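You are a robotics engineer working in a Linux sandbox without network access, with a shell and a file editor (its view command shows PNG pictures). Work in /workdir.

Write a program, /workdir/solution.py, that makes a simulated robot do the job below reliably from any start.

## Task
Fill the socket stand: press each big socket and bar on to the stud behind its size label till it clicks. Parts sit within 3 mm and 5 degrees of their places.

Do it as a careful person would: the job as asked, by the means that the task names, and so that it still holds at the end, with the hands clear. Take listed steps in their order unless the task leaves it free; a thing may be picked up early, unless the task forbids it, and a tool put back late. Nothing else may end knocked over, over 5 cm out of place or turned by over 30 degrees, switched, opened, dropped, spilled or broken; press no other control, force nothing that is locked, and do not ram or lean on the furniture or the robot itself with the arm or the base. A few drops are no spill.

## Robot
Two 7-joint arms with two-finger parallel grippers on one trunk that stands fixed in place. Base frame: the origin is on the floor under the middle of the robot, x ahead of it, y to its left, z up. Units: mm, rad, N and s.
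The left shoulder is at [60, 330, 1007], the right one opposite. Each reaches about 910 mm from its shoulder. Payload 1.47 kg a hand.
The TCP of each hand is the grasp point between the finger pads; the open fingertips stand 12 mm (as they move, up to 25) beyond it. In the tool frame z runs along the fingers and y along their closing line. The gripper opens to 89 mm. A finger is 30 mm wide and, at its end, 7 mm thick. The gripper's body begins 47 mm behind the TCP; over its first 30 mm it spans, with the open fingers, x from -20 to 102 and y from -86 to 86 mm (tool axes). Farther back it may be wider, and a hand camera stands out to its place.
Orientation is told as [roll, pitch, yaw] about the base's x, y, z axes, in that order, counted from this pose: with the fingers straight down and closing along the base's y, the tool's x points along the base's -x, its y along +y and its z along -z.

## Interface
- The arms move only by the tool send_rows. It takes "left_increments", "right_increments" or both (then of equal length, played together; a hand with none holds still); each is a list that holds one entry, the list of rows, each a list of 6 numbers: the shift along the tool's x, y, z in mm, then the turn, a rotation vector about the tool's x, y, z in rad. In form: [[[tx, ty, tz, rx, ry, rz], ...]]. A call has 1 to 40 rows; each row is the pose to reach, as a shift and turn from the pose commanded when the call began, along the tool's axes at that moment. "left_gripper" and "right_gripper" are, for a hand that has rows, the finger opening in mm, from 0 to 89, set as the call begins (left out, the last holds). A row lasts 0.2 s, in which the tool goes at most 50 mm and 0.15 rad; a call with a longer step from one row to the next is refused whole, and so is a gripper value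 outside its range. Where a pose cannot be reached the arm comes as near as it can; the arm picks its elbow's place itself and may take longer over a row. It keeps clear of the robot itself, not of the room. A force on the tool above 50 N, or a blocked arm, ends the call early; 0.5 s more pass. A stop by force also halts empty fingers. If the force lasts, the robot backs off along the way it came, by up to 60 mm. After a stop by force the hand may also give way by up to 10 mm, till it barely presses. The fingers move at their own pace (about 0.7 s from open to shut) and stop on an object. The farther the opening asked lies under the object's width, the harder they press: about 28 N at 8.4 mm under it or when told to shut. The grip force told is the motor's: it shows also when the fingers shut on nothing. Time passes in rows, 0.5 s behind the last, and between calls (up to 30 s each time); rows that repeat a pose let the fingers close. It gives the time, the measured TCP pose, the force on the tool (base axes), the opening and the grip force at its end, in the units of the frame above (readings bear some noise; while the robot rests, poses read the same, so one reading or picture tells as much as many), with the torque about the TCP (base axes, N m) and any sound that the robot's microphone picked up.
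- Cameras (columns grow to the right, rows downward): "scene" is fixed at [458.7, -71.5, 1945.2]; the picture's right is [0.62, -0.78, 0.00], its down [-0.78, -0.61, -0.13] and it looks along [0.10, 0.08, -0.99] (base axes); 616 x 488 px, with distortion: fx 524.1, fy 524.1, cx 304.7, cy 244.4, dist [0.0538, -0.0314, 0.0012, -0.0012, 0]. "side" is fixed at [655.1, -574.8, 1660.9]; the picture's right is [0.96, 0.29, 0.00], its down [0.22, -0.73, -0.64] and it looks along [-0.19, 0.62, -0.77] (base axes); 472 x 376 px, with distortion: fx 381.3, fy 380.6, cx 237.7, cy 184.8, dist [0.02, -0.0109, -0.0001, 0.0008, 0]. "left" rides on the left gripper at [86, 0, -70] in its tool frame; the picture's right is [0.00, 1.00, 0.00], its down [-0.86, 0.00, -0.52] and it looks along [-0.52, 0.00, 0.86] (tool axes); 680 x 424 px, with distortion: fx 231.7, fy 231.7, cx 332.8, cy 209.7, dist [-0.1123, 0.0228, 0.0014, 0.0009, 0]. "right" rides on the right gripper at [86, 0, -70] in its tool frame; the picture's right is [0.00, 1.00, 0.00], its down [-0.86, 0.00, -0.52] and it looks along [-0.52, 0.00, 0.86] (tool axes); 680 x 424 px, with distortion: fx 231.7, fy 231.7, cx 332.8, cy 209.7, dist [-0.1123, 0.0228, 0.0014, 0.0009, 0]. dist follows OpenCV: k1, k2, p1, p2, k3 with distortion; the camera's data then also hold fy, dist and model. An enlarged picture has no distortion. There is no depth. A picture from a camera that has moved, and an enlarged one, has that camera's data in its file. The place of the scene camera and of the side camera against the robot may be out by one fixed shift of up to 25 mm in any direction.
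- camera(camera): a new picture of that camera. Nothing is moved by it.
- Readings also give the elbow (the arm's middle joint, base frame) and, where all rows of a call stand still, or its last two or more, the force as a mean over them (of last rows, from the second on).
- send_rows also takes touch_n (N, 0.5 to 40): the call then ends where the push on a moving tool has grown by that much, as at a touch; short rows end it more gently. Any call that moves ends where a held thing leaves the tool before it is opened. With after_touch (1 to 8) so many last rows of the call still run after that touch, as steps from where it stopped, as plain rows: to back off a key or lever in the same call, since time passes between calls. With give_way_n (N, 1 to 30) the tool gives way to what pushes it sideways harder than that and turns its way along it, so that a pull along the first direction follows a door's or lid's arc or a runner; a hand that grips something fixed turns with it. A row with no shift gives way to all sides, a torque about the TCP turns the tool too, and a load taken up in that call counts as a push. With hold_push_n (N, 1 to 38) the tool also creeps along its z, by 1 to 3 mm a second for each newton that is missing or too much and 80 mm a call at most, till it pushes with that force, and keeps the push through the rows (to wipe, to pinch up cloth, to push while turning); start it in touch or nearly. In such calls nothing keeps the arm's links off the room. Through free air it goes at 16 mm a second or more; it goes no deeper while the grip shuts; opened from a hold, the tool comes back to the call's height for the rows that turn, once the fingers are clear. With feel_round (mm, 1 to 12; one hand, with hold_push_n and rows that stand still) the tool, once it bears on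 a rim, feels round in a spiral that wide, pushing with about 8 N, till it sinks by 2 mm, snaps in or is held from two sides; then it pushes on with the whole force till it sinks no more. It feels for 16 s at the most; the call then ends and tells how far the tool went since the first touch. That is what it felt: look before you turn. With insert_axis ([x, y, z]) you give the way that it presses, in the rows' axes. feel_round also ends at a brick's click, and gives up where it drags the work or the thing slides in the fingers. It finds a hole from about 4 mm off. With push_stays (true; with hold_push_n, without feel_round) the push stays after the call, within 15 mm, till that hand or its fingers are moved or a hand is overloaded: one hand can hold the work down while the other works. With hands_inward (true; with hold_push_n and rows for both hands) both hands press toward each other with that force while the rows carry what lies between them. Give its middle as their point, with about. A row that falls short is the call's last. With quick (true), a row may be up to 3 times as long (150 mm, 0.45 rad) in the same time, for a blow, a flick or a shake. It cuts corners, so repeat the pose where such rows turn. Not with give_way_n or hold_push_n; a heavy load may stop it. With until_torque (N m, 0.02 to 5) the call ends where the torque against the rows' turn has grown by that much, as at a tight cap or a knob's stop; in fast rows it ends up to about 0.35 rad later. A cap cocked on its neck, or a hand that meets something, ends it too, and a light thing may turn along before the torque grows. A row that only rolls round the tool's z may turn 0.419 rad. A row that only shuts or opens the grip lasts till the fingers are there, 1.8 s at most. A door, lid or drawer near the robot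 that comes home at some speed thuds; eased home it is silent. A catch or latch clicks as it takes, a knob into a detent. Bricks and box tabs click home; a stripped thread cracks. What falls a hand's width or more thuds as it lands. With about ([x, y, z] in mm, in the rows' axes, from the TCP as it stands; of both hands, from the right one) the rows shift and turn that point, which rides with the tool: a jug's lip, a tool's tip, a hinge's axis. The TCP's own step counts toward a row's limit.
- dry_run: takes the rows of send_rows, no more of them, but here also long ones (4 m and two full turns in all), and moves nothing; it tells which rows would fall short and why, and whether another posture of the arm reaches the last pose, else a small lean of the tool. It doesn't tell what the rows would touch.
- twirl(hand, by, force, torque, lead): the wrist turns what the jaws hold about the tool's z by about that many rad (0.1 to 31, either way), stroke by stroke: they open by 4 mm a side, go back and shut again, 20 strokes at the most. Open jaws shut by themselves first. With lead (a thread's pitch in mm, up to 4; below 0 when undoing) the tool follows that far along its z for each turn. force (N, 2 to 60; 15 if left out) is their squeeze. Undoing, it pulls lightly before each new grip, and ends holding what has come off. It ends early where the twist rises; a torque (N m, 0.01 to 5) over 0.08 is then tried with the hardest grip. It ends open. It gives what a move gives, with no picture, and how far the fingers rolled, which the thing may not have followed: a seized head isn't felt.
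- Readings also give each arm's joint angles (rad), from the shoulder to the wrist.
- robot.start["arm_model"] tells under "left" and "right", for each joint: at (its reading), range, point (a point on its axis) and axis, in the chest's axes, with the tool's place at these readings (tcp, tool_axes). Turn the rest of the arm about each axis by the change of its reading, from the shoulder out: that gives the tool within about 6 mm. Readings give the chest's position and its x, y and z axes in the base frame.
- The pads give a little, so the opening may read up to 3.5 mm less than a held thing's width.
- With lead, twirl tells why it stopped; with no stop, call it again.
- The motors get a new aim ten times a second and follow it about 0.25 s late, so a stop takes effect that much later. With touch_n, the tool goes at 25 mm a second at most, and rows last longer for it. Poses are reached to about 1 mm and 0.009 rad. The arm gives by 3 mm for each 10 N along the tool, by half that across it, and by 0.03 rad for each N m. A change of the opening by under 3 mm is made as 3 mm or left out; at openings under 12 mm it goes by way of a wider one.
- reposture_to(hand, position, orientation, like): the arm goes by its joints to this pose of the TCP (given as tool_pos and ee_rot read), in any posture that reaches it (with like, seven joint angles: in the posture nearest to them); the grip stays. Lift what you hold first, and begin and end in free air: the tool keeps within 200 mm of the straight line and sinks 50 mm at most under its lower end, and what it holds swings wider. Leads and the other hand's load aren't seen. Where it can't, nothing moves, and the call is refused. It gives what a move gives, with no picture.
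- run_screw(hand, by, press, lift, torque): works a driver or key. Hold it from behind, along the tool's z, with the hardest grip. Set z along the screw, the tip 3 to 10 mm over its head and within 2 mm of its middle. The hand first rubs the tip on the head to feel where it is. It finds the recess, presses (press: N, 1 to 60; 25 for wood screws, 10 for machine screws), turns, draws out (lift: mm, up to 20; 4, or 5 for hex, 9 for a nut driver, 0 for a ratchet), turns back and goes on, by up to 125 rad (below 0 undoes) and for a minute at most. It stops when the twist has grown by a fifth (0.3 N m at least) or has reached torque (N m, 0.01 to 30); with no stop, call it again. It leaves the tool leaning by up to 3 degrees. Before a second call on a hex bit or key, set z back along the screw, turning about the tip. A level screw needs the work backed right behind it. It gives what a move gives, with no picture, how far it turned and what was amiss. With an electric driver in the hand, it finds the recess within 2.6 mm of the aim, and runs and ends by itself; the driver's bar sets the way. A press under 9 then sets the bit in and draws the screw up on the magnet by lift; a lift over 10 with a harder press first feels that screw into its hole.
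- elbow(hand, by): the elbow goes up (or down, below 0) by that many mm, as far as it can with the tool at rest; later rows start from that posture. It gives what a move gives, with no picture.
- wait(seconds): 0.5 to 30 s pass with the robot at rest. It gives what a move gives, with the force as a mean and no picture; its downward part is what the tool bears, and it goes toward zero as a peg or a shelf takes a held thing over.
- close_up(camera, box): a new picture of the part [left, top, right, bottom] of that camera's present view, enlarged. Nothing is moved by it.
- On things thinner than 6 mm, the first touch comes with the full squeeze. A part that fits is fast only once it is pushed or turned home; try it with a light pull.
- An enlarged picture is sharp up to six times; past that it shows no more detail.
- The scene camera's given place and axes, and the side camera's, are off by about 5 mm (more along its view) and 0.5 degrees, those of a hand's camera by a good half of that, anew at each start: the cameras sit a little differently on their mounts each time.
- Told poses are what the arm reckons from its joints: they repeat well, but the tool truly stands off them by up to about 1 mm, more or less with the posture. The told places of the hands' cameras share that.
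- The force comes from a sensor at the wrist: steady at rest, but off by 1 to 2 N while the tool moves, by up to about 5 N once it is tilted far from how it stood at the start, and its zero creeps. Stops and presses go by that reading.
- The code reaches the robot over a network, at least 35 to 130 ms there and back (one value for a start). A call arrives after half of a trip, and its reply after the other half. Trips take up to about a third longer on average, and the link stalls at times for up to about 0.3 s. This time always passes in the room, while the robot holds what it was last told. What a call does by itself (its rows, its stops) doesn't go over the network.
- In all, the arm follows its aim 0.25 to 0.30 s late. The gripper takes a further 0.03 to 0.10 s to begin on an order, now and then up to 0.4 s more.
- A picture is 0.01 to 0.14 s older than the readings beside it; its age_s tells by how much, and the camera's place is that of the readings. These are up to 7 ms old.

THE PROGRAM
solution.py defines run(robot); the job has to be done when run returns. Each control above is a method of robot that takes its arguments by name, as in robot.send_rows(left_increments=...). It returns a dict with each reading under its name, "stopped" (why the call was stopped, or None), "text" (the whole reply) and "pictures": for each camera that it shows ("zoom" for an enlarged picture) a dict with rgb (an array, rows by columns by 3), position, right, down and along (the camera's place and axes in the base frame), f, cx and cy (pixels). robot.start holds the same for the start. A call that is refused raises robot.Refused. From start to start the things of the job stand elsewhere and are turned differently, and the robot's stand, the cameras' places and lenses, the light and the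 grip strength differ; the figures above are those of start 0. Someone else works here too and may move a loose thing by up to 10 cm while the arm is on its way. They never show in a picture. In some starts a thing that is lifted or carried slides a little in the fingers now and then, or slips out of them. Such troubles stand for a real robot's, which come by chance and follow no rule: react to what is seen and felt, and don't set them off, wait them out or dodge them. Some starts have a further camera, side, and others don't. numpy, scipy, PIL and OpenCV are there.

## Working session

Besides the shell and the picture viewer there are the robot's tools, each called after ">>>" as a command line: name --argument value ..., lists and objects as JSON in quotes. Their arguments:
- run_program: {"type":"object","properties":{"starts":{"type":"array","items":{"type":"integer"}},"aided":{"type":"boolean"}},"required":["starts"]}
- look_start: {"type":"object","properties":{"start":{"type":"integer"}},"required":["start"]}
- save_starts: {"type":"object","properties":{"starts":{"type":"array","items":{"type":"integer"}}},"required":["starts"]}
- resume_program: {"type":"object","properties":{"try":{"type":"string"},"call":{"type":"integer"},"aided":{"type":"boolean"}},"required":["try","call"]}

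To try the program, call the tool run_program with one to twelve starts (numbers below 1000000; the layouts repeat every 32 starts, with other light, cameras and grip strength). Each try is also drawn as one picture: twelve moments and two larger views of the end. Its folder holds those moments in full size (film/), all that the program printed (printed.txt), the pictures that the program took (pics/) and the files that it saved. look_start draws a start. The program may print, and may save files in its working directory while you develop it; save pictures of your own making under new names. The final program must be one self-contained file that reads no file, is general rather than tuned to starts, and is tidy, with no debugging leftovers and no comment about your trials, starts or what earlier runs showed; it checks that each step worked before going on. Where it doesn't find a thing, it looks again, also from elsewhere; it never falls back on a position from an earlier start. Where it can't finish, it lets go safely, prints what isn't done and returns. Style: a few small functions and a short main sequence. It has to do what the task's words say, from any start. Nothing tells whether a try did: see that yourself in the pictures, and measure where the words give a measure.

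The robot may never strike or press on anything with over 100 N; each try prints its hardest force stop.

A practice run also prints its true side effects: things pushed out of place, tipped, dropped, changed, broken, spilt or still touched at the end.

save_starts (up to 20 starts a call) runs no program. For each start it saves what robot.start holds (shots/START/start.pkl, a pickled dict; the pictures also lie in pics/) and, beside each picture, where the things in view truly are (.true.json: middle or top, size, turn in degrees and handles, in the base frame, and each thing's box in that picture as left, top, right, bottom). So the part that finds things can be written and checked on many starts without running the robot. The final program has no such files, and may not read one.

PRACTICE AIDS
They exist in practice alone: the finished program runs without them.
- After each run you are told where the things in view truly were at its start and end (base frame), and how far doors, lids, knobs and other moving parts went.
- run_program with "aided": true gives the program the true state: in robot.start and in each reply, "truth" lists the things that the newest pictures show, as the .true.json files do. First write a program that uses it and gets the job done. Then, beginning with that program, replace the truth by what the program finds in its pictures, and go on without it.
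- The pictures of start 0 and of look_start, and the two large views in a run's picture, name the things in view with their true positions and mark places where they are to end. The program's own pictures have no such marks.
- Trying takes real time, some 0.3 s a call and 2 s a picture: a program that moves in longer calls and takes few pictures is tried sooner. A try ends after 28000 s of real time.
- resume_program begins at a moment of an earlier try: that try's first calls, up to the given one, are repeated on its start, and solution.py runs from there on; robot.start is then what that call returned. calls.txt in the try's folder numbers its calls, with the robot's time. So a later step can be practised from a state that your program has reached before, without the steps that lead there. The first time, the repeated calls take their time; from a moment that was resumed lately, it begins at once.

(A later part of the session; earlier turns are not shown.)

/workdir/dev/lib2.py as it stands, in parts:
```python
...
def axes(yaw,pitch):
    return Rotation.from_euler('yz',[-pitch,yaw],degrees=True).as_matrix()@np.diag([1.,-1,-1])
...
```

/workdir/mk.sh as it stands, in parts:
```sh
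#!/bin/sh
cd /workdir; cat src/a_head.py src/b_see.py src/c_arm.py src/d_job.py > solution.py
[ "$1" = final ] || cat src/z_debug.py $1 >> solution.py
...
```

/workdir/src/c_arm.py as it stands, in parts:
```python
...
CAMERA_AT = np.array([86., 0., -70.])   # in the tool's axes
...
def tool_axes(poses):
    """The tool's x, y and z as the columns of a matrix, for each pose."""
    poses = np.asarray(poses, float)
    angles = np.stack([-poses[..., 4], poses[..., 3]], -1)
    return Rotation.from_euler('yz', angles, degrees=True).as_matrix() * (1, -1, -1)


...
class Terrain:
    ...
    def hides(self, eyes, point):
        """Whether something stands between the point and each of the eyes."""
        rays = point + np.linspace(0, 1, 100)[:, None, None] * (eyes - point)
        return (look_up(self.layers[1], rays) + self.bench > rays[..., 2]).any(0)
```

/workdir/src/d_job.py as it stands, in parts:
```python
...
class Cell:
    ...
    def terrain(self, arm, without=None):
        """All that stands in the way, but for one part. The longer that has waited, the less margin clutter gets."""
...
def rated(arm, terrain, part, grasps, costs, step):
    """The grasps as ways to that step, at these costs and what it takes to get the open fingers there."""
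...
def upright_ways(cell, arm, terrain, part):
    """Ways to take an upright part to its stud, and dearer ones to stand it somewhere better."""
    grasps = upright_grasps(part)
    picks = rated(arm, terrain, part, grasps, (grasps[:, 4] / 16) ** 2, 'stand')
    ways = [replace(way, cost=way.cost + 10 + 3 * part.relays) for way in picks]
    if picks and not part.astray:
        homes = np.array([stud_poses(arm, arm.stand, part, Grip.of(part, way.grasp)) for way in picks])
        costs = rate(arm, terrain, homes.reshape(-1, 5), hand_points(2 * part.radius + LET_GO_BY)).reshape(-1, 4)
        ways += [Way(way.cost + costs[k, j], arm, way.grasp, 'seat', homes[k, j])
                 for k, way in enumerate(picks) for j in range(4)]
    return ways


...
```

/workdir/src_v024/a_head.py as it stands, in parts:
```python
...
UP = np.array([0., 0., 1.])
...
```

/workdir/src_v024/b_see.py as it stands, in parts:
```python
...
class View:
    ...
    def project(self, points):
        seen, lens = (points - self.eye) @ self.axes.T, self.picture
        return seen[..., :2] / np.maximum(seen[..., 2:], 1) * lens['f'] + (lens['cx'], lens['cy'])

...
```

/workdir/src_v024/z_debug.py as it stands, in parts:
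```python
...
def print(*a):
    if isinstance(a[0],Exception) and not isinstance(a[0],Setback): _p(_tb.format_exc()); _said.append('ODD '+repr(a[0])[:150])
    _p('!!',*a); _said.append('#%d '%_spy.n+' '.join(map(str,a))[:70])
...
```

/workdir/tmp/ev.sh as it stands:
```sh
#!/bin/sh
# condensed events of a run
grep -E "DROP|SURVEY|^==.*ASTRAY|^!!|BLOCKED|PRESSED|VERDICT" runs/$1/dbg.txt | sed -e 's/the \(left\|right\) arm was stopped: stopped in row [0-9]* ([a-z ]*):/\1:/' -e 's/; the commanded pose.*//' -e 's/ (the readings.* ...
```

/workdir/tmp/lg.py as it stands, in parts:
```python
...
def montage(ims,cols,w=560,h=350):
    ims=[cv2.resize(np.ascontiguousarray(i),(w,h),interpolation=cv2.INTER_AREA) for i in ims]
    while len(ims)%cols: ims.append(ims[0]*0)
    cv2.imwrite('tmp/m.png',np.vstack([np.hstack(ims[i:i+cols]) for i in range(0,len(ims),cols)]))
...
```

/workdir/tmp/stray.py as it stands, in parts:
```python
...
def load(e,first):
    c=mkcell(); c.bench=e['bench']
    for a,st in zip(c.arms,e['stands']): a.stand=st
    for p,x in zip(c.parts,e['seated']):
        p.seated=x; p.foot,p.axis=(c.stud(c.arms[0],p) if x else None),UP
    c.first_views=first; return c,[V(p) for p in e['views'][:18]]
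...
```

>>> run_program --starts '[74,77,78,79,80,81,102,105]' --aided true

```text
start 74: the program ran to its end; ended at 1097 s after 658 calls; force stops 0; side effects: none; picture: runs/025_start74/film.png
truly, at the start (base frame, mm): socket stand middle [534.0, -25.0, 916.0], turned 82.0 degrees; short ten millimetre socket middle [542.0, 197.0, 919.0], turned -86.0 degrees; short twelve millimetre socket middle [440.0, 305.0, 919.0], turned -102.0 degrees; short thirteen millimetre socket middle [466.0, -337.0, 919.0], turned -98.0 degrees; short fourteen millimetre socket middle [515.0, -279.0, 919.0], turned -115.0 degrees; short fifteen millimetre socket middle [455.0, -267.0, 919.0], turned -141.0 degrees; short seventeen millimetre socket middle [517.0, -344.0, 919.0], turned -104.0 degrees; short nineteen millimetre socket middle [468.0, 203.0, 919.0], turned -88.0 degrees; short twenty-two millimetre socket middle [522.0, 246.0, 919.0], turned -96.0 degrees; deep thirteen millimetre socket middle [592.0, -290.0, 911.0], turned -145.0 degrees; deep seventeen millimetre socket middle [600.0, 271.0, 938.0], turned -74.0 degrees; deep nineteen millimetre socket middle [499.0, 320.0, 938.0], turned -102.0 degrees; deep twenty-one millimetre socket middle [647.0, 226.0, 938.0], turned -84.0 degrees; deep twenty-four millimetre socket middle [595.0, 337.0, 938.0], turned -89.0 degrees; short half-inch bar middle [589.0, -358.0, 937.0], turned -111.0 degrees; long half-inch bar middle [672.0, -237.0, 962.0], turned -105.0 degrees
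truly, at the end (base frame, mm): socket stand middle [534.0, -25.0, 916.0], turned 82.0 degrees; short ten millimetre socket middle [539.0, -181.0, 939.0], turned -97.0 degrees; short twelve millimetre socket middle [545.0, -137.0, 939.0], turned 170.0 degrees; short thirteen millimetre socket middle [551.0, -94.0, 939.0], turned -7.0 degrees; short fourteen millimetre socket middle [557.0, -50.0, 939.0], turned -96.0 degrees; short fifteen millimetre socket middle [562.0, -6.0, 939.0], turned -95.0 degrees; short seventeen millimetre socket middle [568.0, 37.0, 939.0], turned -9.0 degrees; short nineteen millimetre socket middle [574.0, 81.0, 939.0], turned -97.0 degrees; short twenty-two millimetre socket middle [580.0, 125.0, 939.0], turned -6.0 degrees; deep thirteen millimetre socket middle [473.0, -168.0, 959.0], turned -96.0 degrees; deep seventeen millimetre socket middle [479.0, -118.0, 958.0], turned -100.0 degrees; deep nineteen millimetre socket middle [485.0, -69.0, 958.0], turned 172.0 degrees; deep twenty-one millimetre socket middle [492.0, -19.0, 959.0], turned 174.0 degrees; deep twenty-four millimetre socket middle [499.0, 30.0, 958.0], turned -98.0 degrees; short half-inch bar middle [505.0, 80.0, 958.0], turned -7.0 degrees; long half-inch bar middle [512.0, 130.0, 983.0], turned -97.0 degrees
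#282 the left arm was stopped: stopped in row 5 (left hand): the held thing | #360 the left arm was stopped: stopped in row 5 (left hand): the held thing | press 17 deep True | #557 the left arm was stopped: stopped in row 5 (left hand): the held thing | #657 Not on their studs: none | VERDICT ALL SEATED | calls 658 pics 155 clock 1097 cpu 119 elbow 1189 MB 581

start 77: the program ran to its end; ended at 915 s after 533 calls; force stops 0; side effects: none; picture: runs/025_start77/film.png
truly, at the start (base frame, mm): socket stand middle [587.0, 108.0, 916.0], turned -90.0 degrees; short ten millimetre socket middle [603.0, 343.0, 919.0], turned -78.0 degrees; short twelve millimetre socket middle [503.0, 404.0, 919.0], turned -95.0 degrees; short thirteen millimetre socket middle [516.0, -157.0, 911.0], turned 90.0 degrees; short fourteen millimetre socket middle [571.0, -128.0, 919.0], turned -130.0 degrees; short fifteen millimetre socket middle [487.0, -94.0, 919.0], turned -107.0 degrees; short seventeen millimetre socket middle [652.0, -199.0, 912.0], turned 112.0 degrees; short nineteen millimetre socket middle [524.0, 341.0, 919.0], turned -72.0 degrees; short twenty-two millimetre socket middle [575.0, 436.0, 919.0], turned -87.0 degrees; deep thirteen millimetre socket middle [679.0, -147.0, 938.0], turned -129.0 degrees; deep seventeen millimetre socket middle [648.0, 436.0, 938.0], turned -91.0 degrees; deep nineteen millimetre socket middle [510.0, 452.0, 938.0], turned -89.0 degrees; deep twenty-one millimetre socket middle [672.0, 341.0, 914.0], turned 112.0 degrees; deep twenty-four millimetre socket middle [644.0, 487.0, 938.0], turned -107.0 degrees; short half-inch bar middle [649.0, -260.0, 937.0], turned -90.0 degrees; long half-inch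 bar middle [745.0, -70.0, 962.0], turned -105.0 degrees
truly, at the end (base frame, mm): socket stand middle [587.0, 108.0, 916.0], turned -90.0 degrees; short ten millimetre socket middle [561.0, 262.0, 939.0], turned -179.0 degrees; short twelve millimetre socket middle [561.0, 218.0, 939.0], turned -88.0 degrees; short thirteen millimetre socket middle [561.0, 173.0, 939.0], turned -90.0 degrees; short fourteen millimetre socket middle [561.0, 130.0, 939.0], turned -90.0 degrees; short fifteen millimetre socket middle [562.0, 86.0, 939.0], turned -89.0 degrees; short seventeen millimetre socket middle [562.0, 42.0, 939.0], turned 0.0 degrees; short nineteen millimetre socket middle [562.0, -2.0, 939.0], turned -89.0 degrees; short twenty-two millimetre socket middle [562.0, -46.0, 939.0], turned 180.0 degrees; deep thirteen millimetre socket middle [629.0, 258.0, 959.0], turned -90.0 degrees; deep seventeen millimetre socket middle [629.0, 208.0, 959.0], turned -90.0 degrees; deep nineteen millimetre socket middle [629.0, 158.0, 959.0], turned 178.0 degrees; deep twenty-one millimetre socket middle [630.0, 108.0, 959.0], turned 91.0 degrees; deep twenty-four millimetre socket middle [630.0, 58.0, 958.0], turned -179.0 degrees; short half-inch bar middle [630.0, 8.0, 958.0], turned -1.0 degrees; long half-inch bar middle [630.0, -42.0, 983.0], turned -89.0 degrees
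#532 Not on their studs: none | VERDICT ALL SEATED | calls 533 pics 98 clock 915 cpu 92 elbow 1173 MB 469

start 78: the program ran to its end; ended at 1108 s after 642 calls; force stops 0; side effects: none; picture: runs/025_start78/film.png
truly, at the start (base frame, mm): socket stand middle [513.0, 112.0, 916.0], turned -91.0 degrees; short ten millimetre socket middle [640.0, 228.0, 911.0], turned -18.0 degrees; short twelve millimetre socket middle [504.0, 401.0, 911.0], turned 77.0 degrees; short thirteen millimetre socket middle [464.0, -171.0, 919.0], turned -117.0 degrees; short fourteen millimetre socket middle [658.0, 17.0, 919.0], turned -80.0 degrees; short fifteen millimetre socket middle [479.0, -114.0, 919.0], turned -127.0 degrees; short seventeen millimetre socket middle [619.0, -111.0, 919.0], turned -141.0 degrees; short nineteen millimetre socket middle [473.0, 335.0, 913.0], turned -9.0 degrees; short twenty-two millimetre socket middle [572.0, 405.0, 919.0], turned -94.0 degrees; deep thirteen millimetre socket middle [680.0, -74.0, 938.0], turned -71.0 degrees; deep seventeen millimetre socket middle [560.0, 461.0, 938.0], turned -96.0 degrees; deep nineteen millimetre socket middle [509.0, 515.0, 938.0], turned -125.0 degrees; deep twenty-one millimetre socket middle [633.0, 335.0, 914.0], turned -50.0 degrees; deep twenty-four millimetre socket middle [633.0, 476.0, 938.0], turned -55.0 degrees; short half-inch bar middle [733.0, -241.0, 910.0], turned -68.0 degrees; long half-inch bar middle [618.0, -174.0, 962.0], turned -60.0 degrees
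truly, at the end (base frame, mm): socket stand middle [513.0, 112.0, 916.0], turned -91.0 degrees; short ten millimetre socket middle [488.0, 266.0, 939.0], turned 90.0 degrees; short twelve millimetre socket middle [488.0, 222.0, 939.0], turned -1.0 degrees; short thirteen millimetre socket middle [487.0, 178.0, 939.0], turned -91.0 degrees; short fourteen millimetre socket middle [487.0, 134.0, 939.0], turned 0.0 degrees; short fifteen millimetre socket middle [487.0, 90.0, 939.0], turned -90.0 degrees; short seventeen millimetre socket middle [486.0, 46.0, 939.0], turned -89.0 degrees; short nineteen millimetre socket middle [485.0, 2.0, 939.0], turned 1.0 degrees; short twenty-two millimetre socket middle [485.0, -42.0, 939.0], turned -92.0 degrees; deep thirteen millimetre socket middle [556.0, 261.0, 959.0], turned -92.0 degrees; deep seventeen millimetre socket middle [556.0, 211.0, 959.0], turned -178.0 degrees; deep nineteen millimetre socket middle [556.0, 161.0, 959.0], turned 179.0 degrees; deep twenty-one millimetre socket middle [555.0, 111.0, 959.0], turned 89.0 degrees; deep twenty-four millimetre socket middle [554.0, 61.0, 958.0], turned -93.0 degrees; short half-inch bar middle [554.0, 11.0, 958.0], turned -93.0 degrees; long half-inch bar middle [553.0, -39.0, 983.0], turned -90.0 degrees
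#641 Not on their studs: none | VERDICT ALL SEATED | calls 642 pics 106 clock 1108 cpu 107 elbow 1175 MB 476

start 79: the program ran to its end; ended at 855 s after 498 calls; force stops 0; side effects: none; picture: runs/025_start79/film.png
truly, at the start (base frame, mm): socket stand middle [602.0, 27.0, 916.0], turned -93.0 degrees; short ten millimetre socket middle [494.0, 208.0, 919.0], turned -91.0 degrees; short twelve millimetre socket middle [492.0, 313.0, 911.0], turned 103.0 degrees; short thirteen millimetre socket middle [489.0, -306.0, 919.0], turned -82.0 degrees; short fourteen millimetre socket middle [560.0, -199.0, 919.0], turned -95.0 degrees; short fifteen millimetre socket middle [506.0, -222.0, 919.0], turned -121.0 degrees; short seventeen millimetre socket middle [543.0, -326.0, 912.0], turned 166.0 degrees; short nineteen millimetre socket middle [538.0, 249.0, 919.0], turned -100.0 degrees; short twenty-two millimetre socket middle [559.0, 309.0, 919.0], turned -99.0 degrees; deep thirteen millimetre socket middle [756.0, -176.0, 938.0], turned -95.0 degrees; deep seventeen millimetre socket middle [684.0, 331.0, 938.0], turned -92.0 degrees; deep nineteen millimetre socket middle [531.0, 378.0, 938.0], turned -83.0 degrees; deep twenty-one millimetre socket middle [665.0, 254.0, 938.0], turned -84.0 degrees; deep twenty-four millimetre socket middle [624.0, 361.0, 938.0], turned -91.0 degrees; short half-inch bar middle [649.0, -300.0, 937.0], turned -92.0 degrees; long half-inch bar middle [642.0, -261.0, 962.0], turned -84.0 degrees
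truly, at the end (base frame, mm): socket stand middle [602.0, 27.0, 916.0], turned -93.0 degrees; short ten millimetre socket middle [585.0, 183.0, 939.0], turned -91.0 degrees; short twelve millimetre socket middle [582.0, 139.0, 939.0], turned 87.0 degrees; short thirteen millimetre socket middle [580.0, 95.0, 939.0], turned -2.0 degrees; short fourteen millimetre socket middle [577.0, 51.0, 939.0], turned -2.0 degrees; short fifteen millimetre socket middle [575.0, 7.0, 939.0], turned -93.0 degrees; short seventeen millimetre socket middle [572.0, -37.0, 939.0], turned 176.0 degrees; short nineteen millimetre socket middle [570.0, -81.0, 939.0], turned -93.0 degrees; short twenty-two millimetre socket middle [567.0, -125.0, 939.0], turned 87.0 degrees; deep thirteen millimetre socket middle [653.0, 175.0, 959.0], turned -95.0 degrees; deep seventeen millimetre socket middle [650.0, 125.0, 959.0], turned 175.0 degrees; deep nineteen millimetre socket middle [647.0, 75.0, 959.0], turned 174.0 degrees; deep twenty-one millimetre socket middle [644.0, 25.0, 959.0], turned -95.0 degrees; deep twenty-four millimetre socket middle [641.0, -25.0, 959.0], turned 178.0 degrees; short half-inch bar middle [638.0, -75.0, 958.0], turned -93.0 degrees; long half-inch bar middle [635.0, -125.0, 983.0], turned -92.0 degrees
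#497 Not on their studs: none | VERDICT ALL SEATED | calls 498 pics 94 clock 855 cpu 84 elbow 1169 MB 466

start 80: the program ran to its end; ended at 975 s after 551 calls; force stops 0; side effects: none; picture: runs/025_start80/film.png
truly, at the start (base frame, mm): socket stand middle [494.0, -35.0, 916.0], turned -88.0 degrees; short ten millimetre socket middle [505.0, 215.0, 919.0], turned -54.0 degrees; short twelve millimetre socket middle [384.0, 205.0, 919.0], turned -105.0 degrees; short thirteen millimetre socket middle [444.0, -312.0, 911.0], turned -77.0 degrees; short fourteen millimetre socket middle [495.0, -305.0, 919.0], turned -86.0 degrees; short fifteen millimetre socket middle [400.0, -256.0, 919.0], turned -133.0 degrees; short seventeen millimetre socket middle [602.0, -190.0, 919.0], turned -110.0 degrees; short nineteen millimetre socket middle [433.0, 210.0, 913.0], turned 78.0 degrees; short twenty-two millimetre socket middle [484.0, 279.0, 919.0], turned -95.0 degrees; deep thirteen millimetre socket middle [552.0, -281.0, 938.0], turned -123.0 degrees; deep seventeen millimetre socket middle [581.0, 253.0, 912.0], turned -167.0 degrees; deep nineteen millimetre socket middle [446.0, 350.0, 913.0], turned 162.0 degrees; deep twenty-one millimetre socket middle [562.0, 187.0, 938.0], turned -81.0 degrees; deep twenty-four millimetre socket middle [575.0, 340.0, 938.0], turned -106.0 degrees; short half-inch bar middle [546.0, -378.0, 910.0], turned 105.0 degrees; long half-inch bar middle [634.0, -262.0, 962.0], turned -93.0 degrees
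truly, at the end (base frame, mm): socket stand middle [494.0, -35.0, 916.0], turned -88.0 degrees; short ten millimetre socket middle [462.0, 118.0, 939.0], turned -86.0 degrees; short twelve millimetre socket middle [463.0, 74.0, 939.0], turned -177.0 degrees; short thirteen millimetre socket middle [465.0, 30.0, 939.0], turned 3.0 degrees; short fourteen millimetre socket middle [467.0, -14.0, 939.0], turned 2.0 degrees; short fifteen millimetre socket middle [469.0, -58.0, 939.0], turned -89.0 degrees; short seventeen millimetre socket middle [471.0, -102.0, 939.0], turned 4.0 degrees; short nineteen millimetre socket middle [473.0, -146.0, 939.0], turned 2.0 degrees; short twenty-two millimetre socket middle [475.0, -190.0, 939.0], turned -178.0 degrees; deep thirteen millimetre socket middle [530.0, 117.0, 959.0], turned -90.0 degrees; deep seventeen millimetre socket middle [532.0, 67.0, 959.0], turned 95.0 degrees; deep nineteen millimetre socket middle [534.0, 16.0, 959.0], turned -177.0 degrees; deep twenty-one millimetre socket middle [536.0, -33.0, 959.0], turned -87.0 degrees; deep twenty-four millimetre socket middle [538.0, -83.0, 959.0], turned -178.0 degrees; short half-inch bar middle [540.0, -133.0, 958.0], turned -178.0 degrees; long half-inch bar middle [542.0, -183.0, 983.0], turned -87.0 degrees
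#550 Not on their studs: none | VERDICT ALL SEATED | calls 551 pics 100 clock 975 cpu 95 elbow 1187 MB 472

start 81: the program ran to its end; ended at 1270 s after 784 calls; force stops 0; side effects: none; picture: runs/025_start81/film.png
truly, at the start (base frame, mm): socket stand middle [595.0, 119.0, 916.0], turned 87.0 degrees; short ten millimetre socket middle [567.0, 375.0, 919.0], turned -52.0 degrees; short twelve millimetre socket middle [497.0, 444.0, 919.0], turned -95.0 degrees; short thirteen millimetre socket middle [523.0, -188.0, 919.0], turned -121.0 degrees; short fourteen millimetre socket middle [480.0, -129.0, 919.0], turned -111.0 degrees; short fifteen millimetre socket middle [524.0, -116.0, 919.0], turned -105.0 degrees; short seventeen millimetre socket middle [653.0, -114.0, 919.0], turned -113.0 degrees; short nineteen millimetre socket middle [502.0, 339.0, 919.0], turned -100.0 degrees; short twenty-two millimetre socket middle [567.0, 435.0, 919.0], turned -121.0 degrees; deep thirteen millimetre socket middle [737.0, 8.0, 938.0], turned -112.0 degrees; deep seventeen millimetre socket middle [664.0, 411.0, 938.0], turned -84.0 degrees; deep nineteen millimetre socket middle [656.0, 465.0, 938.0], turned -97.0 degrees; deep twenty-one millimetre socket middle [646.0, 359.0, 938.0], turned -86.0 degrees; deep twenty-four millimetre socket middle [571.0, 519.0, 916.0], turned -3.0 degrees; short half-inch bar middle [628.0, -196.0, 910.0], turned -95.0 degrees; long half-inch bar middle [767.0, -56.0, 962.0], turned -86.0 degrees
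truly, at the end (base frame, mm): socket stand middle [595.0, 119.0, 916.0], turned 87.0 degrees; short ten millimetre socket middle [613.0, -36.0, 939.0], turned -93.0 degrees; short twelve millimetre socket middle [615.0, 8.0, 939.0], turned 175.0 degrees; short thirteen millimetre socket middle [618.0, 52.0, 939.0], turned -92.0 degrees; short fourteen millimetre socket middle [620.0, 95.0, 939.0], turned 177.0 degrees; short fifteen millimetre socket middle [622.0, 139.0, 939.0], turned -94.0 degrees; short seventeen millimetre socket middle [625.0, 183.0, 939.0], turned -3.0 degrees; short nineteen millimetre socket middle [627.0, 227.0, 939.0], turned 178.0 degrees; short twenty-two millimetre socket middle [629.0, 271.0, 939.0], turned 176.0 degrees; deep thirteen millimetre socket middle [546.0, -29.0, 959.0], turned 88.0 degrees; deep seventeen millimetre socket middle [548.0, 21.0, 959.0], turned 176.0 degrees; deep nineteen millimetre socket middle [551.0, 71.0, 959.0], turned 176.0 degrees; deep twenty-one millimetre socket middle [553.0, 121.0, 958.0], turned 175.0 degrees; deep twenty-four millimetre socket middle [556.0, 171.0, 959.0], turned 175.0 degrees; short half-inch bar middle [559.0, 221.0, 958.0], turned -4.0 degrees; long half-inch bar middle [561.0, 271.0, 983.0], turned -92.0 degrees
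#137 the right arm was stopped: stopped in row 4 (right hand): the held thi | press 14 True | #378 the left arm was stopped: stopped in row 5 (left hand): the held thing | press 21 deep True | #538 the left arm was stopped: stopped in row 13 (left hand): the held thin | #662 the right arm was stopped: stopped in row 7 (right hand): the held thi | #783 Not on their studs: none | VERDICT ALL SEATED | calls 784 pics 177 clock 1270 cpu 137 elbow 1145 MB 581

start 102: the program ran to its end; ended at 1112 s after 654 calls; force stops 0; side effects: none; picture: runs/025_start102/film.png
truly, at the start (base frame, mm): socket stand middle [634.0, 176.0, 916.0], turned -89.0 degrees; short ten millimetre socket middle [507.0, 377.0, 919.0], turned -99.0 degrees; short twelve millimetre socket middle [525.0, 500.0, 919.0], turned -81.0 degrees; short thirteen millimetre socket middle [634.0, -84.0, 919.0], turned -126.0 degrees; short fourteen millimetre socket middle [575.0, -103.0, 911.0], turned 159.0 degrees; short fifteen millimetre socket middle [502.0, -30.0, 919.0], turned -118.0 degrees; short seventeen millimetre socket middle [539.0, -165.0, 919.0], turned -85.0 degrees; short nineteen millimetre socket middle [513.0, 323.0, 913.0], turned -51.0 degrees; short twenty-two millimetre socket middle [601.0, 481.0, 919.0], turned -96.0 degrees; deep thirteen millimetre socket middle [751.0, -58.0, 938.0], turned -116.0 degrees; deep seventeen millimetre socket middle [689.0, 462.0, 938.0], turned -83.0 degrees; deep nineteen millimetre socket middle [542.0, 551.0, 938.0], turned -126.0 degrees; deep twenty-one millimetre socket middle [656.0, 397.0, 938.0], turned -77.0 degrees; deep twenty-four millimetre socket middle [655.0, 510.0, 938.0], turned -78.0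 degrees; short half-inch bar middle [694.0, -109.0, 937.0], turned -44.0 degrees; long half-inch bar middle [702.0, -60.0, 962.0], turned -101.0 degrees
truly, at the end (base frame, mm): socket stand middle [634.0, 176.0, 916.0], turned -89.0 degrees; short ten millimetre socket middle [604.0, 330.0, 939.0], turned -89.0 degrees; short twelve millimetre socket middle [605.0, 286.0, 939.0], turned 179.0 degrees; short thirteen millimetre socket middle [606.0, 242.0, 939.0], turned -179.0 degrees; short fourteen millimetre socket middle [607.0, 198.0, 939.0], turned 92.0 degrees; short fifteen millimetre socket middle [608.0, 153.0, 939.0], turned -88.0 degrees; short seventeen millimetre socket middle [609.0, 110.0, 939.0], turned -88.0 degrees; short nineteen millimetre socket middle [610.0, 66.0, 939.0], turned -179.0 degrees; short twenty-two millimetre socket middle [611.0, 22.0, 939.0], turned 180.0 degrees; deep thirteen millimetre socket middle [672.0, 327.0, 959.0], turned -88.0 degrees; deep seventeen millimetre socket middle [674.0, 277.0, 959.0], turned -88.0 degrees; deep nineteen millimetre socket middle [675.0, 227.0, 958.0], turned 179.0 degrees; deep twenty-one millimetre socket middle [676.0, 177.0, 959.0], turned 180.0 degrees; deep twenty-four millimetre socket middle [677.0, 127.0, 959.0], turned 180.0 degrees; short half-inch bar middle [678.0, 77.0, 958.0], turned -88.0 degrees; long half-inch bar middle [679.0, 27.0, 983.0], turned -88.0 degrees
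#227 22 has slid in the fingers | #366 19 is gone | B 13 deep | B 13 deep | #653 Not on their studs: none | VERDICT ALL SEATED | calls 654 pics 138 clock 1112 cpu 116 elbow 1161 MB 579

start 105: the program ran to its end; ended at 1036 s after 617 calls; force stops 0; side effects: none; picture: runs/025_start105/film.png
truly, at the start (base frame, mm): socket stand middle [630.0, 66.0, 916.0], turned -85.0 degrees; short ten millimetre socket middle [492.0, 252.0, 911.0], turned -21.0 degrees; short twelve millimetre socket middle [525.0, 363.0, 919.0], turned -99.0 degrees; short thirteen millimetre socket middle [512.0, -267.0, 919.0], turned -120.0 degrees; short fourteen millimetre socket middle [506.0, -63.0, 919.0], turned -87.0 degrees; short fifteen millimetre socket middle [504.0, -173.0, 919.0], turned -117.0 degrees; short seventeen millimetre socket middle [568.0, -210.0, 912.0], turned 0.0 degrees; short nineteen millimetre socket middle [493.0, 307.0, 919.0], turned -116.0 degrees; short twenty-two millimetre socket middle [595.0, 370.0, 919.0], turned -91.0 degrees; deep thirteen millimetre socket middle [703.0, -167.0, 938.0], turned -122.0 degrees; deep seventeen millimetre socket middle [651.0, 347.0, 938.0], turned -65.0 degrees; deep nineteen millimetre socket middle [615.0, 463.0, 938.0], turned -89.0 degrees; deep twenty-one millimetre socket middle [674.0, 293.0, 938.0], turned -80.0 degrees; deep twenty-four millimetre socket middle [520.0, 429.0, 938.0], turned -117.0 degrees; short half-inch bar middle [624.0, -278.0, 910.0], turned -28.0 degrees; long half-inch bar middle [722.0, -243.0, 962.0], turned -76.0 degrees
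truly, at the end (base frame, mm): socket stand middle [630.0, 66.0, 916.0], turned -85.0 degrees; short ten millimetre socket middle [591.0, 218.0, 939.0], turned -177.0 degrees; short twelve millimetre socket middle [594.0, 174.0, 939.0], turned -84.0 degrees; short thirteen millimetre socket middle [598.0, 130.0, 939.0], turned -85.0 degrees; short fourteen millimetre socket middle [602.0, 86.0, 939.0], turned -85.0 degrees; short fifteen millimetre socket middle [606.0, 42.0, 939.0], turned -85.0 degrees; short seventeen millimetre socket middle [609.0, -2.0, 939.0], turned -85.0 degrees; short nineteen millimetre socket middle [613.0, -45.0, 939.0], turned -175.0 degrees; short twenty-two millimetre socket middle [617.0, -89.0, 939.0], turned -176.0 degrees; deep thirteen millimetre socket middle [659.0, 219.0, 959.0], turned -86.0 degrees; deep seventeen millimetre socket middle [663.0, 169.0, 959.0], turned -84.0 degrees; deep nineteen millimetre socket middle [667.0, 120.0, 959.0], turned -177.0 degrees; deep twenty-one millimetre socket middle [671.0, 70.0, 959.0], turned -86.0 degrees; deep twenty-four millimetre socket middle [676.0, 20.0, 959.0], turned -174.0 degrees; short half-inch bar middle [680.0, -30.0, 958.0], turned 4.0 degrees; long half-inch bar middle [684.0, -80.0, 983.0], turned -86.0 degrees
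#101 13 is gone | #616 Not on their studs: none | VERDICT ALL SEATED | calls 617 pics 120 clock 1036 cpu 114 elbow 1158 MB 530
```

```bash
cd /workdir; python3 tmp/slips.py '025_*' | cut -c1-200; for r in runs/025_*; do echo $r; sh tmp/ev.sh $(basename $r) 150 | grep -v VERDICT; done; grep -B3 -A3 "slid in" runs/025_start102/dbg.txt | cut -c1-200; grep -h "ENGAGED" runs/025_*/dbg.txt | awk '{print $0}' | grep -c "click True"; grep -h "enter h" runs/025_*/dbg.txt | awk '{print int($3)}' | sort -n | uniq -c | tr '\n' ';'
```

```text
025_start74 17 deep  seat  row  5 lift  41 went  17 at [285 -34 119]      moved  16 tilt   0 
025_start74 21 deep  seat  row  5 lift  28 went  38 at [224 -83 107]      moved  36 tilt   0 
025_start74 21 deep  seat  row  5 lift  29 went  42 at [219 -83 108]      moved  40 tilt   0 
025_start81 13       seat  row  4 lift  28 went  27 at [-298   31   68]      moved  26 tilt   0 
025_start81 13 deep  seat  row  5 lift  27 went  44 at [-140 -123  106]      moved  18 tilt  90 
025_start81 24 deep  seat  row 13 lift  31 went 172 at [227   2 109]      moved  55 tilt   0 
025_start81 13 deep  stand row  7 lift  43 went  61 at [-216  -86   71]      moved  35 tilt  90 
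runs/025_start102
!! 22 has slid in the fingers
!! 19 is gone
 BLOCKED 13 deep
 BLOCKED 13 deep
!! Not on their studs: none
runs/025_start105
!! 13 is gone
!! Not on their studs: none
runs/025_start74
!! left: the held thing left the tool
!! left: the held thing left the tool
 PRESSED 17 deep True click True TRUE [-1.3 -0.6 0.5] t0 y-3
!! left: the held thing left the tool
!! Not on their studs: none
runs/025_start77
!! Not on their studs: none
runs/025_start78
!! Not on their studs: none
runs/025_start79
!! Not on their studs: none
runs/025_start80
!! Not on their studs: none
runs/025_start81
!! right: the held thing left the tool
 PRESSED 14 True click True TRUE [ 0.5 -0.6 0. ] t0 y0
!! left: the held thing left the tool
 PRESSED 21 deep True click True TRUE [-0.3 -0.7 0.5] t0 y-2
!! left: the held thing left the tool
!! right: the held thing left the tool
!! Not on their studs: none
   picked #216 gap 30.0 off [ 0.2 -0.3  0.1 -0.2  0.1] INHAND [-0.3 -0.3  0.9] t0 y0 J[-0.3  0.3  0.1  1.7 -0.   1.1  0.1]
   slide [0.] 0.14
   let go F [0.3 0.3 0.5] [621.6 599.9 938.4  19.9  -0.1] J[-0.2  0.6 -0.3  1.4  0.2  1.2 -0.2]
!! 22 has slid in the fingers
   stand [ 0.   0.2 -0.   0.1] labels 3 off [0. 0. 0. 0. 0.] False J[ 0.1 -0.3 -0.3  1.9 -0.   1.2 -0.2]
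   stand [-0.2  0.1 -0.3  0. ] labels 7 off [0. 0. 0. 0. 0.] False J[-0.1 -0.3 -0.1  1.9  0.1  1.1 -0.3]
survey #275 t=460: 14(L); 19(L); 22; 13 deep; 17 deep; 19 deep; 21 deep; 24 deep; bar 75; bar 125;
117
      6 0;     10 1;      3 3;     79 4;     19 5;      3 6;      7 12;
```

View /workdir/runs/025_start81/film.png

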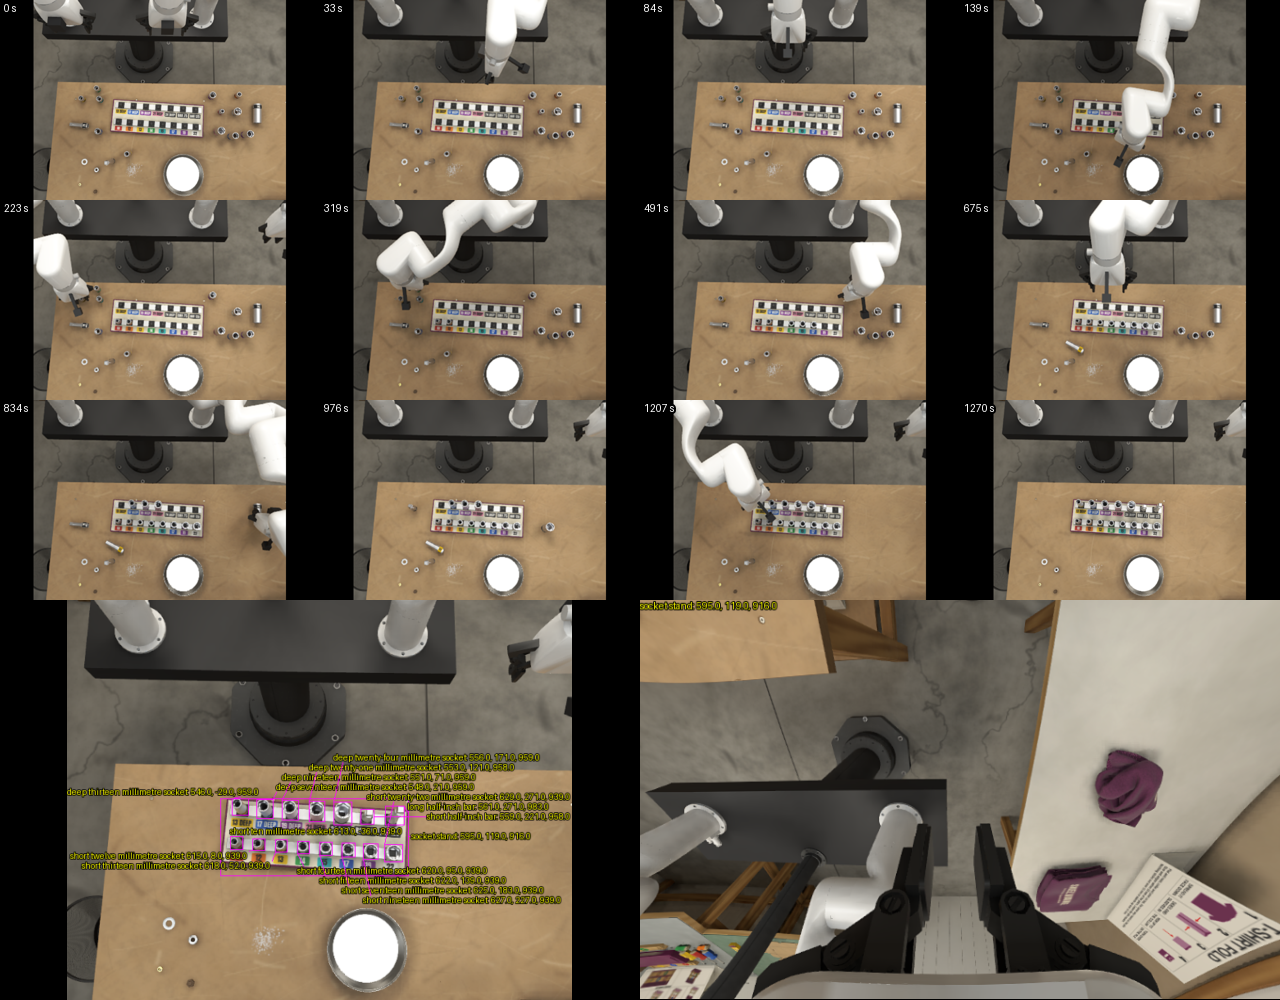

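```bash
cd /workdir; cat > tmp/slidepairs.py <<'E'
import sys; sys.path.insert(0,'tmp'); from lg import *
out=[]
for r in sorted(glob.glob('runs/02[0-5]_*')):
    try: log=pickle.load(open(r+'/log.pkl','rb'))
    except Exception: continue
    for i,e in enumerate(log):
        if e['kind']=='slide':
            a,b=log[i-2],log[i-1]
            if a['kind']==b['kind']=='seat':
                t=b['truth'].get(e['part']); 
                out.append(dict(run=r[5:],n=e['n'],part=e['part'],foot=e['foot'],r=e['r'],before=a['view'],after=b['view'],truth=t,fresh=e['part'] in b['fresh'],pose=b['pose'],grip=b['grip']))
pickle.dump(out,open('tmp/slides.pkl','wb')); print(len(out))
s=np.array([o['r'][1] for o in out]); print(np.sort(s)[:30].round(2).tolist())
E
python3 tmp/slidepairs.py; python3 - <<'E'
import sys; sys.path.insert(0,'tmp'); from stray import *
out=pickle.load(open('tmp/slides.pkl','rb')); ims=[]
for o in sorted(out,key=lambda o:o['r'][1])[:9]:
    p=PARTS[o['part']]; b,a=V(o['before']),V(o['after'])
    c=np.int32(b.project(o['foot']+p.length*UP)); c2=np.int32(a.project((o['foot']+p.length*UP-b.eye)@b.axes.T@a.axes+a.eye))
    for v,cc in ((b,c),(a,c2)):
        im=cv2.copyMakeBorder(v.rgb[...,::-1].copy(),200,200,200,200,0)[cc[1]+110:cc[1]+290,cc[0]+90:cc[0]+310].copy()
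        cv2.putText(im,'%s %s %.1f %.2f'%(o['run'].replace('start',''),o['part'],*o['r']),(2,12),0,.4,(0,255,255),1); ims.append(im)
montage(ims,6,300,245)
E
```

```text
590
[0.11999999731779099, 0.14000000059604645, 0.15000000596046448, 0.20999999344348907, 0.2199999988079071, 0.28999999165534973, 0.3400000035762787, 0.4099999964237213, 0.4099999964237213, 0.44999998807907104, 0.44999998807907104, 0.46000000834465027, 0.47999998927116394, 0.47999998927116394, 0.5, 0.5, 0.5099999904632568, 0.5199999809265137, 0.5299999713897705, 0.5299999713897705, 0.5299999713897705, 0.5299999713897705, 0.5299999713897705, 0.5400000214576721, 0.5400000214576721, 0.550000011920929, 0.550000011920929, 0.550000011920929, 0.5600000023841858, 0.5600000023841858]
```

View /workdir/tmp/m.png

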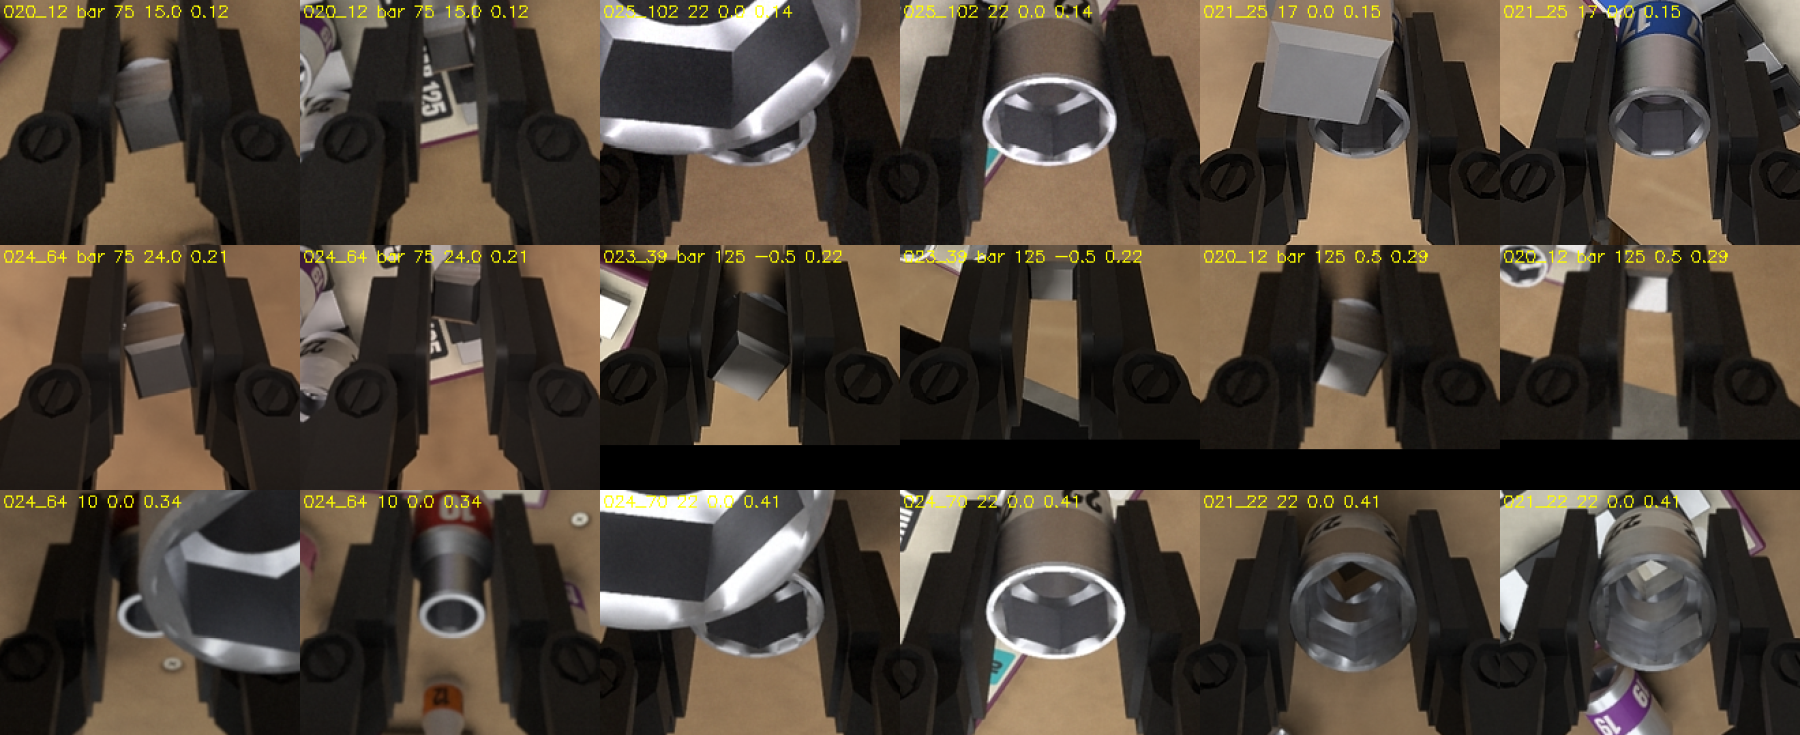

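```bash
cd /workdir; python3 - <<'E'
p='src/d_job.py'; s=open(p).read()
old='''    picks = rated(arm, terrain, part, grasps, (grasps[:, 4] / 16) ** 2, 'stand')
'''
new='''    unseen = terrain.hides(grasps[:, :3] + tool_axes(grasps) @ CAMERA_AT, part.foot + part.length * part.axis)
    picks = rated(arm, terrain, part, grasps, (grasps[:, 4] / 16) ** 2 + 3 * unseen, 'stand')
'''
assert old in s; open(p,'w').write(s.replace(old,new))
E
./mk.sh final; cat tmp/plan32.py | head -40; (python3 tmp/plan32.py 0 6 10 17 25 > tmp/p1.txt 2>&1 & python3 tmp/plan32.py 2 9 14 20 28 > tmp/p2.txt 2>&1; wait); cat tmp/p1.txt tmp/p2.txt | cut -c1-260
```

```text
1416 solution.py
import sys,json,glob; sys.path.insert(0,'tmp'); from off import *
def truth(s):
    seen={}
    for f in glob.glob('shots/%d/pics/*.true.json'%s):
        for t in json.load(open(f))['things']: seen[t['name'].replace(' millimetre socket','')]=t
    return seen
def setup(s):
    T=truth(s); c=mkcell(); st=T['socket stand']
    for a in c.arms:
        a.stand=np.r_[st['centre'][:2],900,st['yaw']]
        a.reaches=(lambda a:lambda g:np.isfinite(a.strain(g[-1:])).all() and (np.linalg.norm(a.wrist(np.vstack([np.linspace(p,q,10) for p,q in zip(g,g[1:])]))-a.shoulder,axis=1)<648).all())(a)
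    c.ground=[outline(a.stand,STAND_HALF)[:,:2]]; c.clutter=np.zeros(MAP_SIZE,np.uint8)
    for p,n in zip(c.parts,NAMES):
        t=T[n]; p.axis=UP if t['tilt']<45 else heading(t['yaw']); p.foot=np.array(t['centre'])-p.axis*p.length/2; p.yaw=t['yaw']; c.ground.append(core(p,p.foot,p.axis)[:,:2])
    top=cv2.fillConvexPoly(np.zeros(MAP_SIZE,np.uint8),cv2.convexHull(np.int32(np.vstack(c.ground)-CORNER)[:,::-1].copy()),1); c.edge=c.room=distances(cv2.dilate(top,disc(35)))-16; c.peril=off.peril(c.edge,c.room,c.arms[0].stand)
    return c
if __name__=='__main__':
  import off
  verbose=len(sys.argv)==2
  for s in map(int,sys.argv[1:]):
    c=setup(s); line=[]; t0=time.time(); rng=np.random.default_rng(s); n=[0]
    def advance(c,p):
        try: w=plan(c,p)
        except Blocked: line.append('B:'+p.name); raise
        g,goal=w.grasp,w.goal; grip=Grip.of(p,g).levelled(w.step!='lay'); n[0]+=1
        if verbose: print('%8s'%p.name,' ' if p.upright else 'L',w.arm.side,g,goal,w.step,w.cost)
        if w.step=='seat':
            p.seated=True
            if abs(g[4])>=20: line.append('%s@%d'%(p.name,g[4]))
        else:
            turn=Rotation.from_euler('z',goal[3],degrees=True); was=p.upright; p.foot,p.axis=goal[:3]+turn.apply(grip.foot),turn.apply(grip.axis); p.relays=p.relays+1 if was==p.upright else 0; p.yaw=goal[3]+grip.turn+(0 if was else rng.uniform(0,90))
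            line.append(('relay ' if was else 'up%d '%g[4] if p.upright else 'lay%d '%wrap(g[3]-azimuth(p.axis)-g[3]+goal[3]).round())+p.name)
    off.advance=advance; off.fill(c)
    print(s,n[0],'%.0fs'%(time.time()-t0),', '.join(line),'LEFT '+str([p.name for p in c.waiting()]) if c.waiting() else '',flush=True)
0 18 28s 13@20, lay0 14, up-30 14, 13 deep@30, 24 deep@20, bar 75@20, up-30 19 deep, bar 125@20 
6 18 28s up60 14, lay0 19, up-30 19, B:13 deep, bar 75@20, B:13 deep, bar 125@20, 13 deep@30 
10 16 24s 10@20, up-30 13 deep 
17 18 27s 17@20, 13 deep@20, up-30 24 deep, up60 bar 75, B:bar 125, relay bar 125, bar 125@20 
25 19 30s up-30 12, 13 deep@20, lay-180 17 deep, up-30 17 deep, up-30 19 deep 
2 20 31s up60 10, lay0 12, up-30 12, up-30 13, 13 deep@30, up60 bar 75, bar 125@20 
9 20 31s 13@20, up-30 10, up-30 17, relay 13 deep, 24 deep@20, lay0 bar 75, up-30 bar 75, bar 75@20, bar 125@20 
14 24 36s lay0 10, up-30 10, lay0 12, up-30 12, lay90 19, up-30 19, 13 deep@20, up-30 21 deep, lay0 bar 75, up-30 bar 75 
20 19 30s B:15, up60 22, lay-90 15, up-30 15, 13 deep@30, 24 deep@20, up-30 19 deep 
28 18 29s up-30 12, up-30 17, up60 17 deep 
```

```bash
cd /workdir; ls runs/025_start81 runs/025_start81/film | head -60; cat runs/025_start81/printed.txt | cut -c1-300; grep -c "" solution.py; grep -n -i "debug\|truth\|pickle\|open(" solution.py; awk 'length>120' solution.py | wc -l
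```

```text
runs/025_start81:
calls.txt
dbg.txt
film
film.png
log.pkl
map188.png
map427.png
map583.png
map713.png
map72.png
pics
printed.txt
solution.py

runs/025_start81/film:
00_0s.png
01_33s.png
02_84s.png
03_139s.png
04_223s.png
05_319s.png
06_491s.png
07_675s.png
08_834s.png
09_976s.png
10_1207s.png
11_1270s.png
#137 the right arm was stopped: stopped in row 4 (right hand): the held thi | press 14 True | #378 the left arm was stopped: stopped in row 5 (left hand): the held thing | press 21 deep True | #538 the left arm was stopped: stopped in row 13 (left hand): the held thin | #662 the right arm was stoppe
1416
0
```

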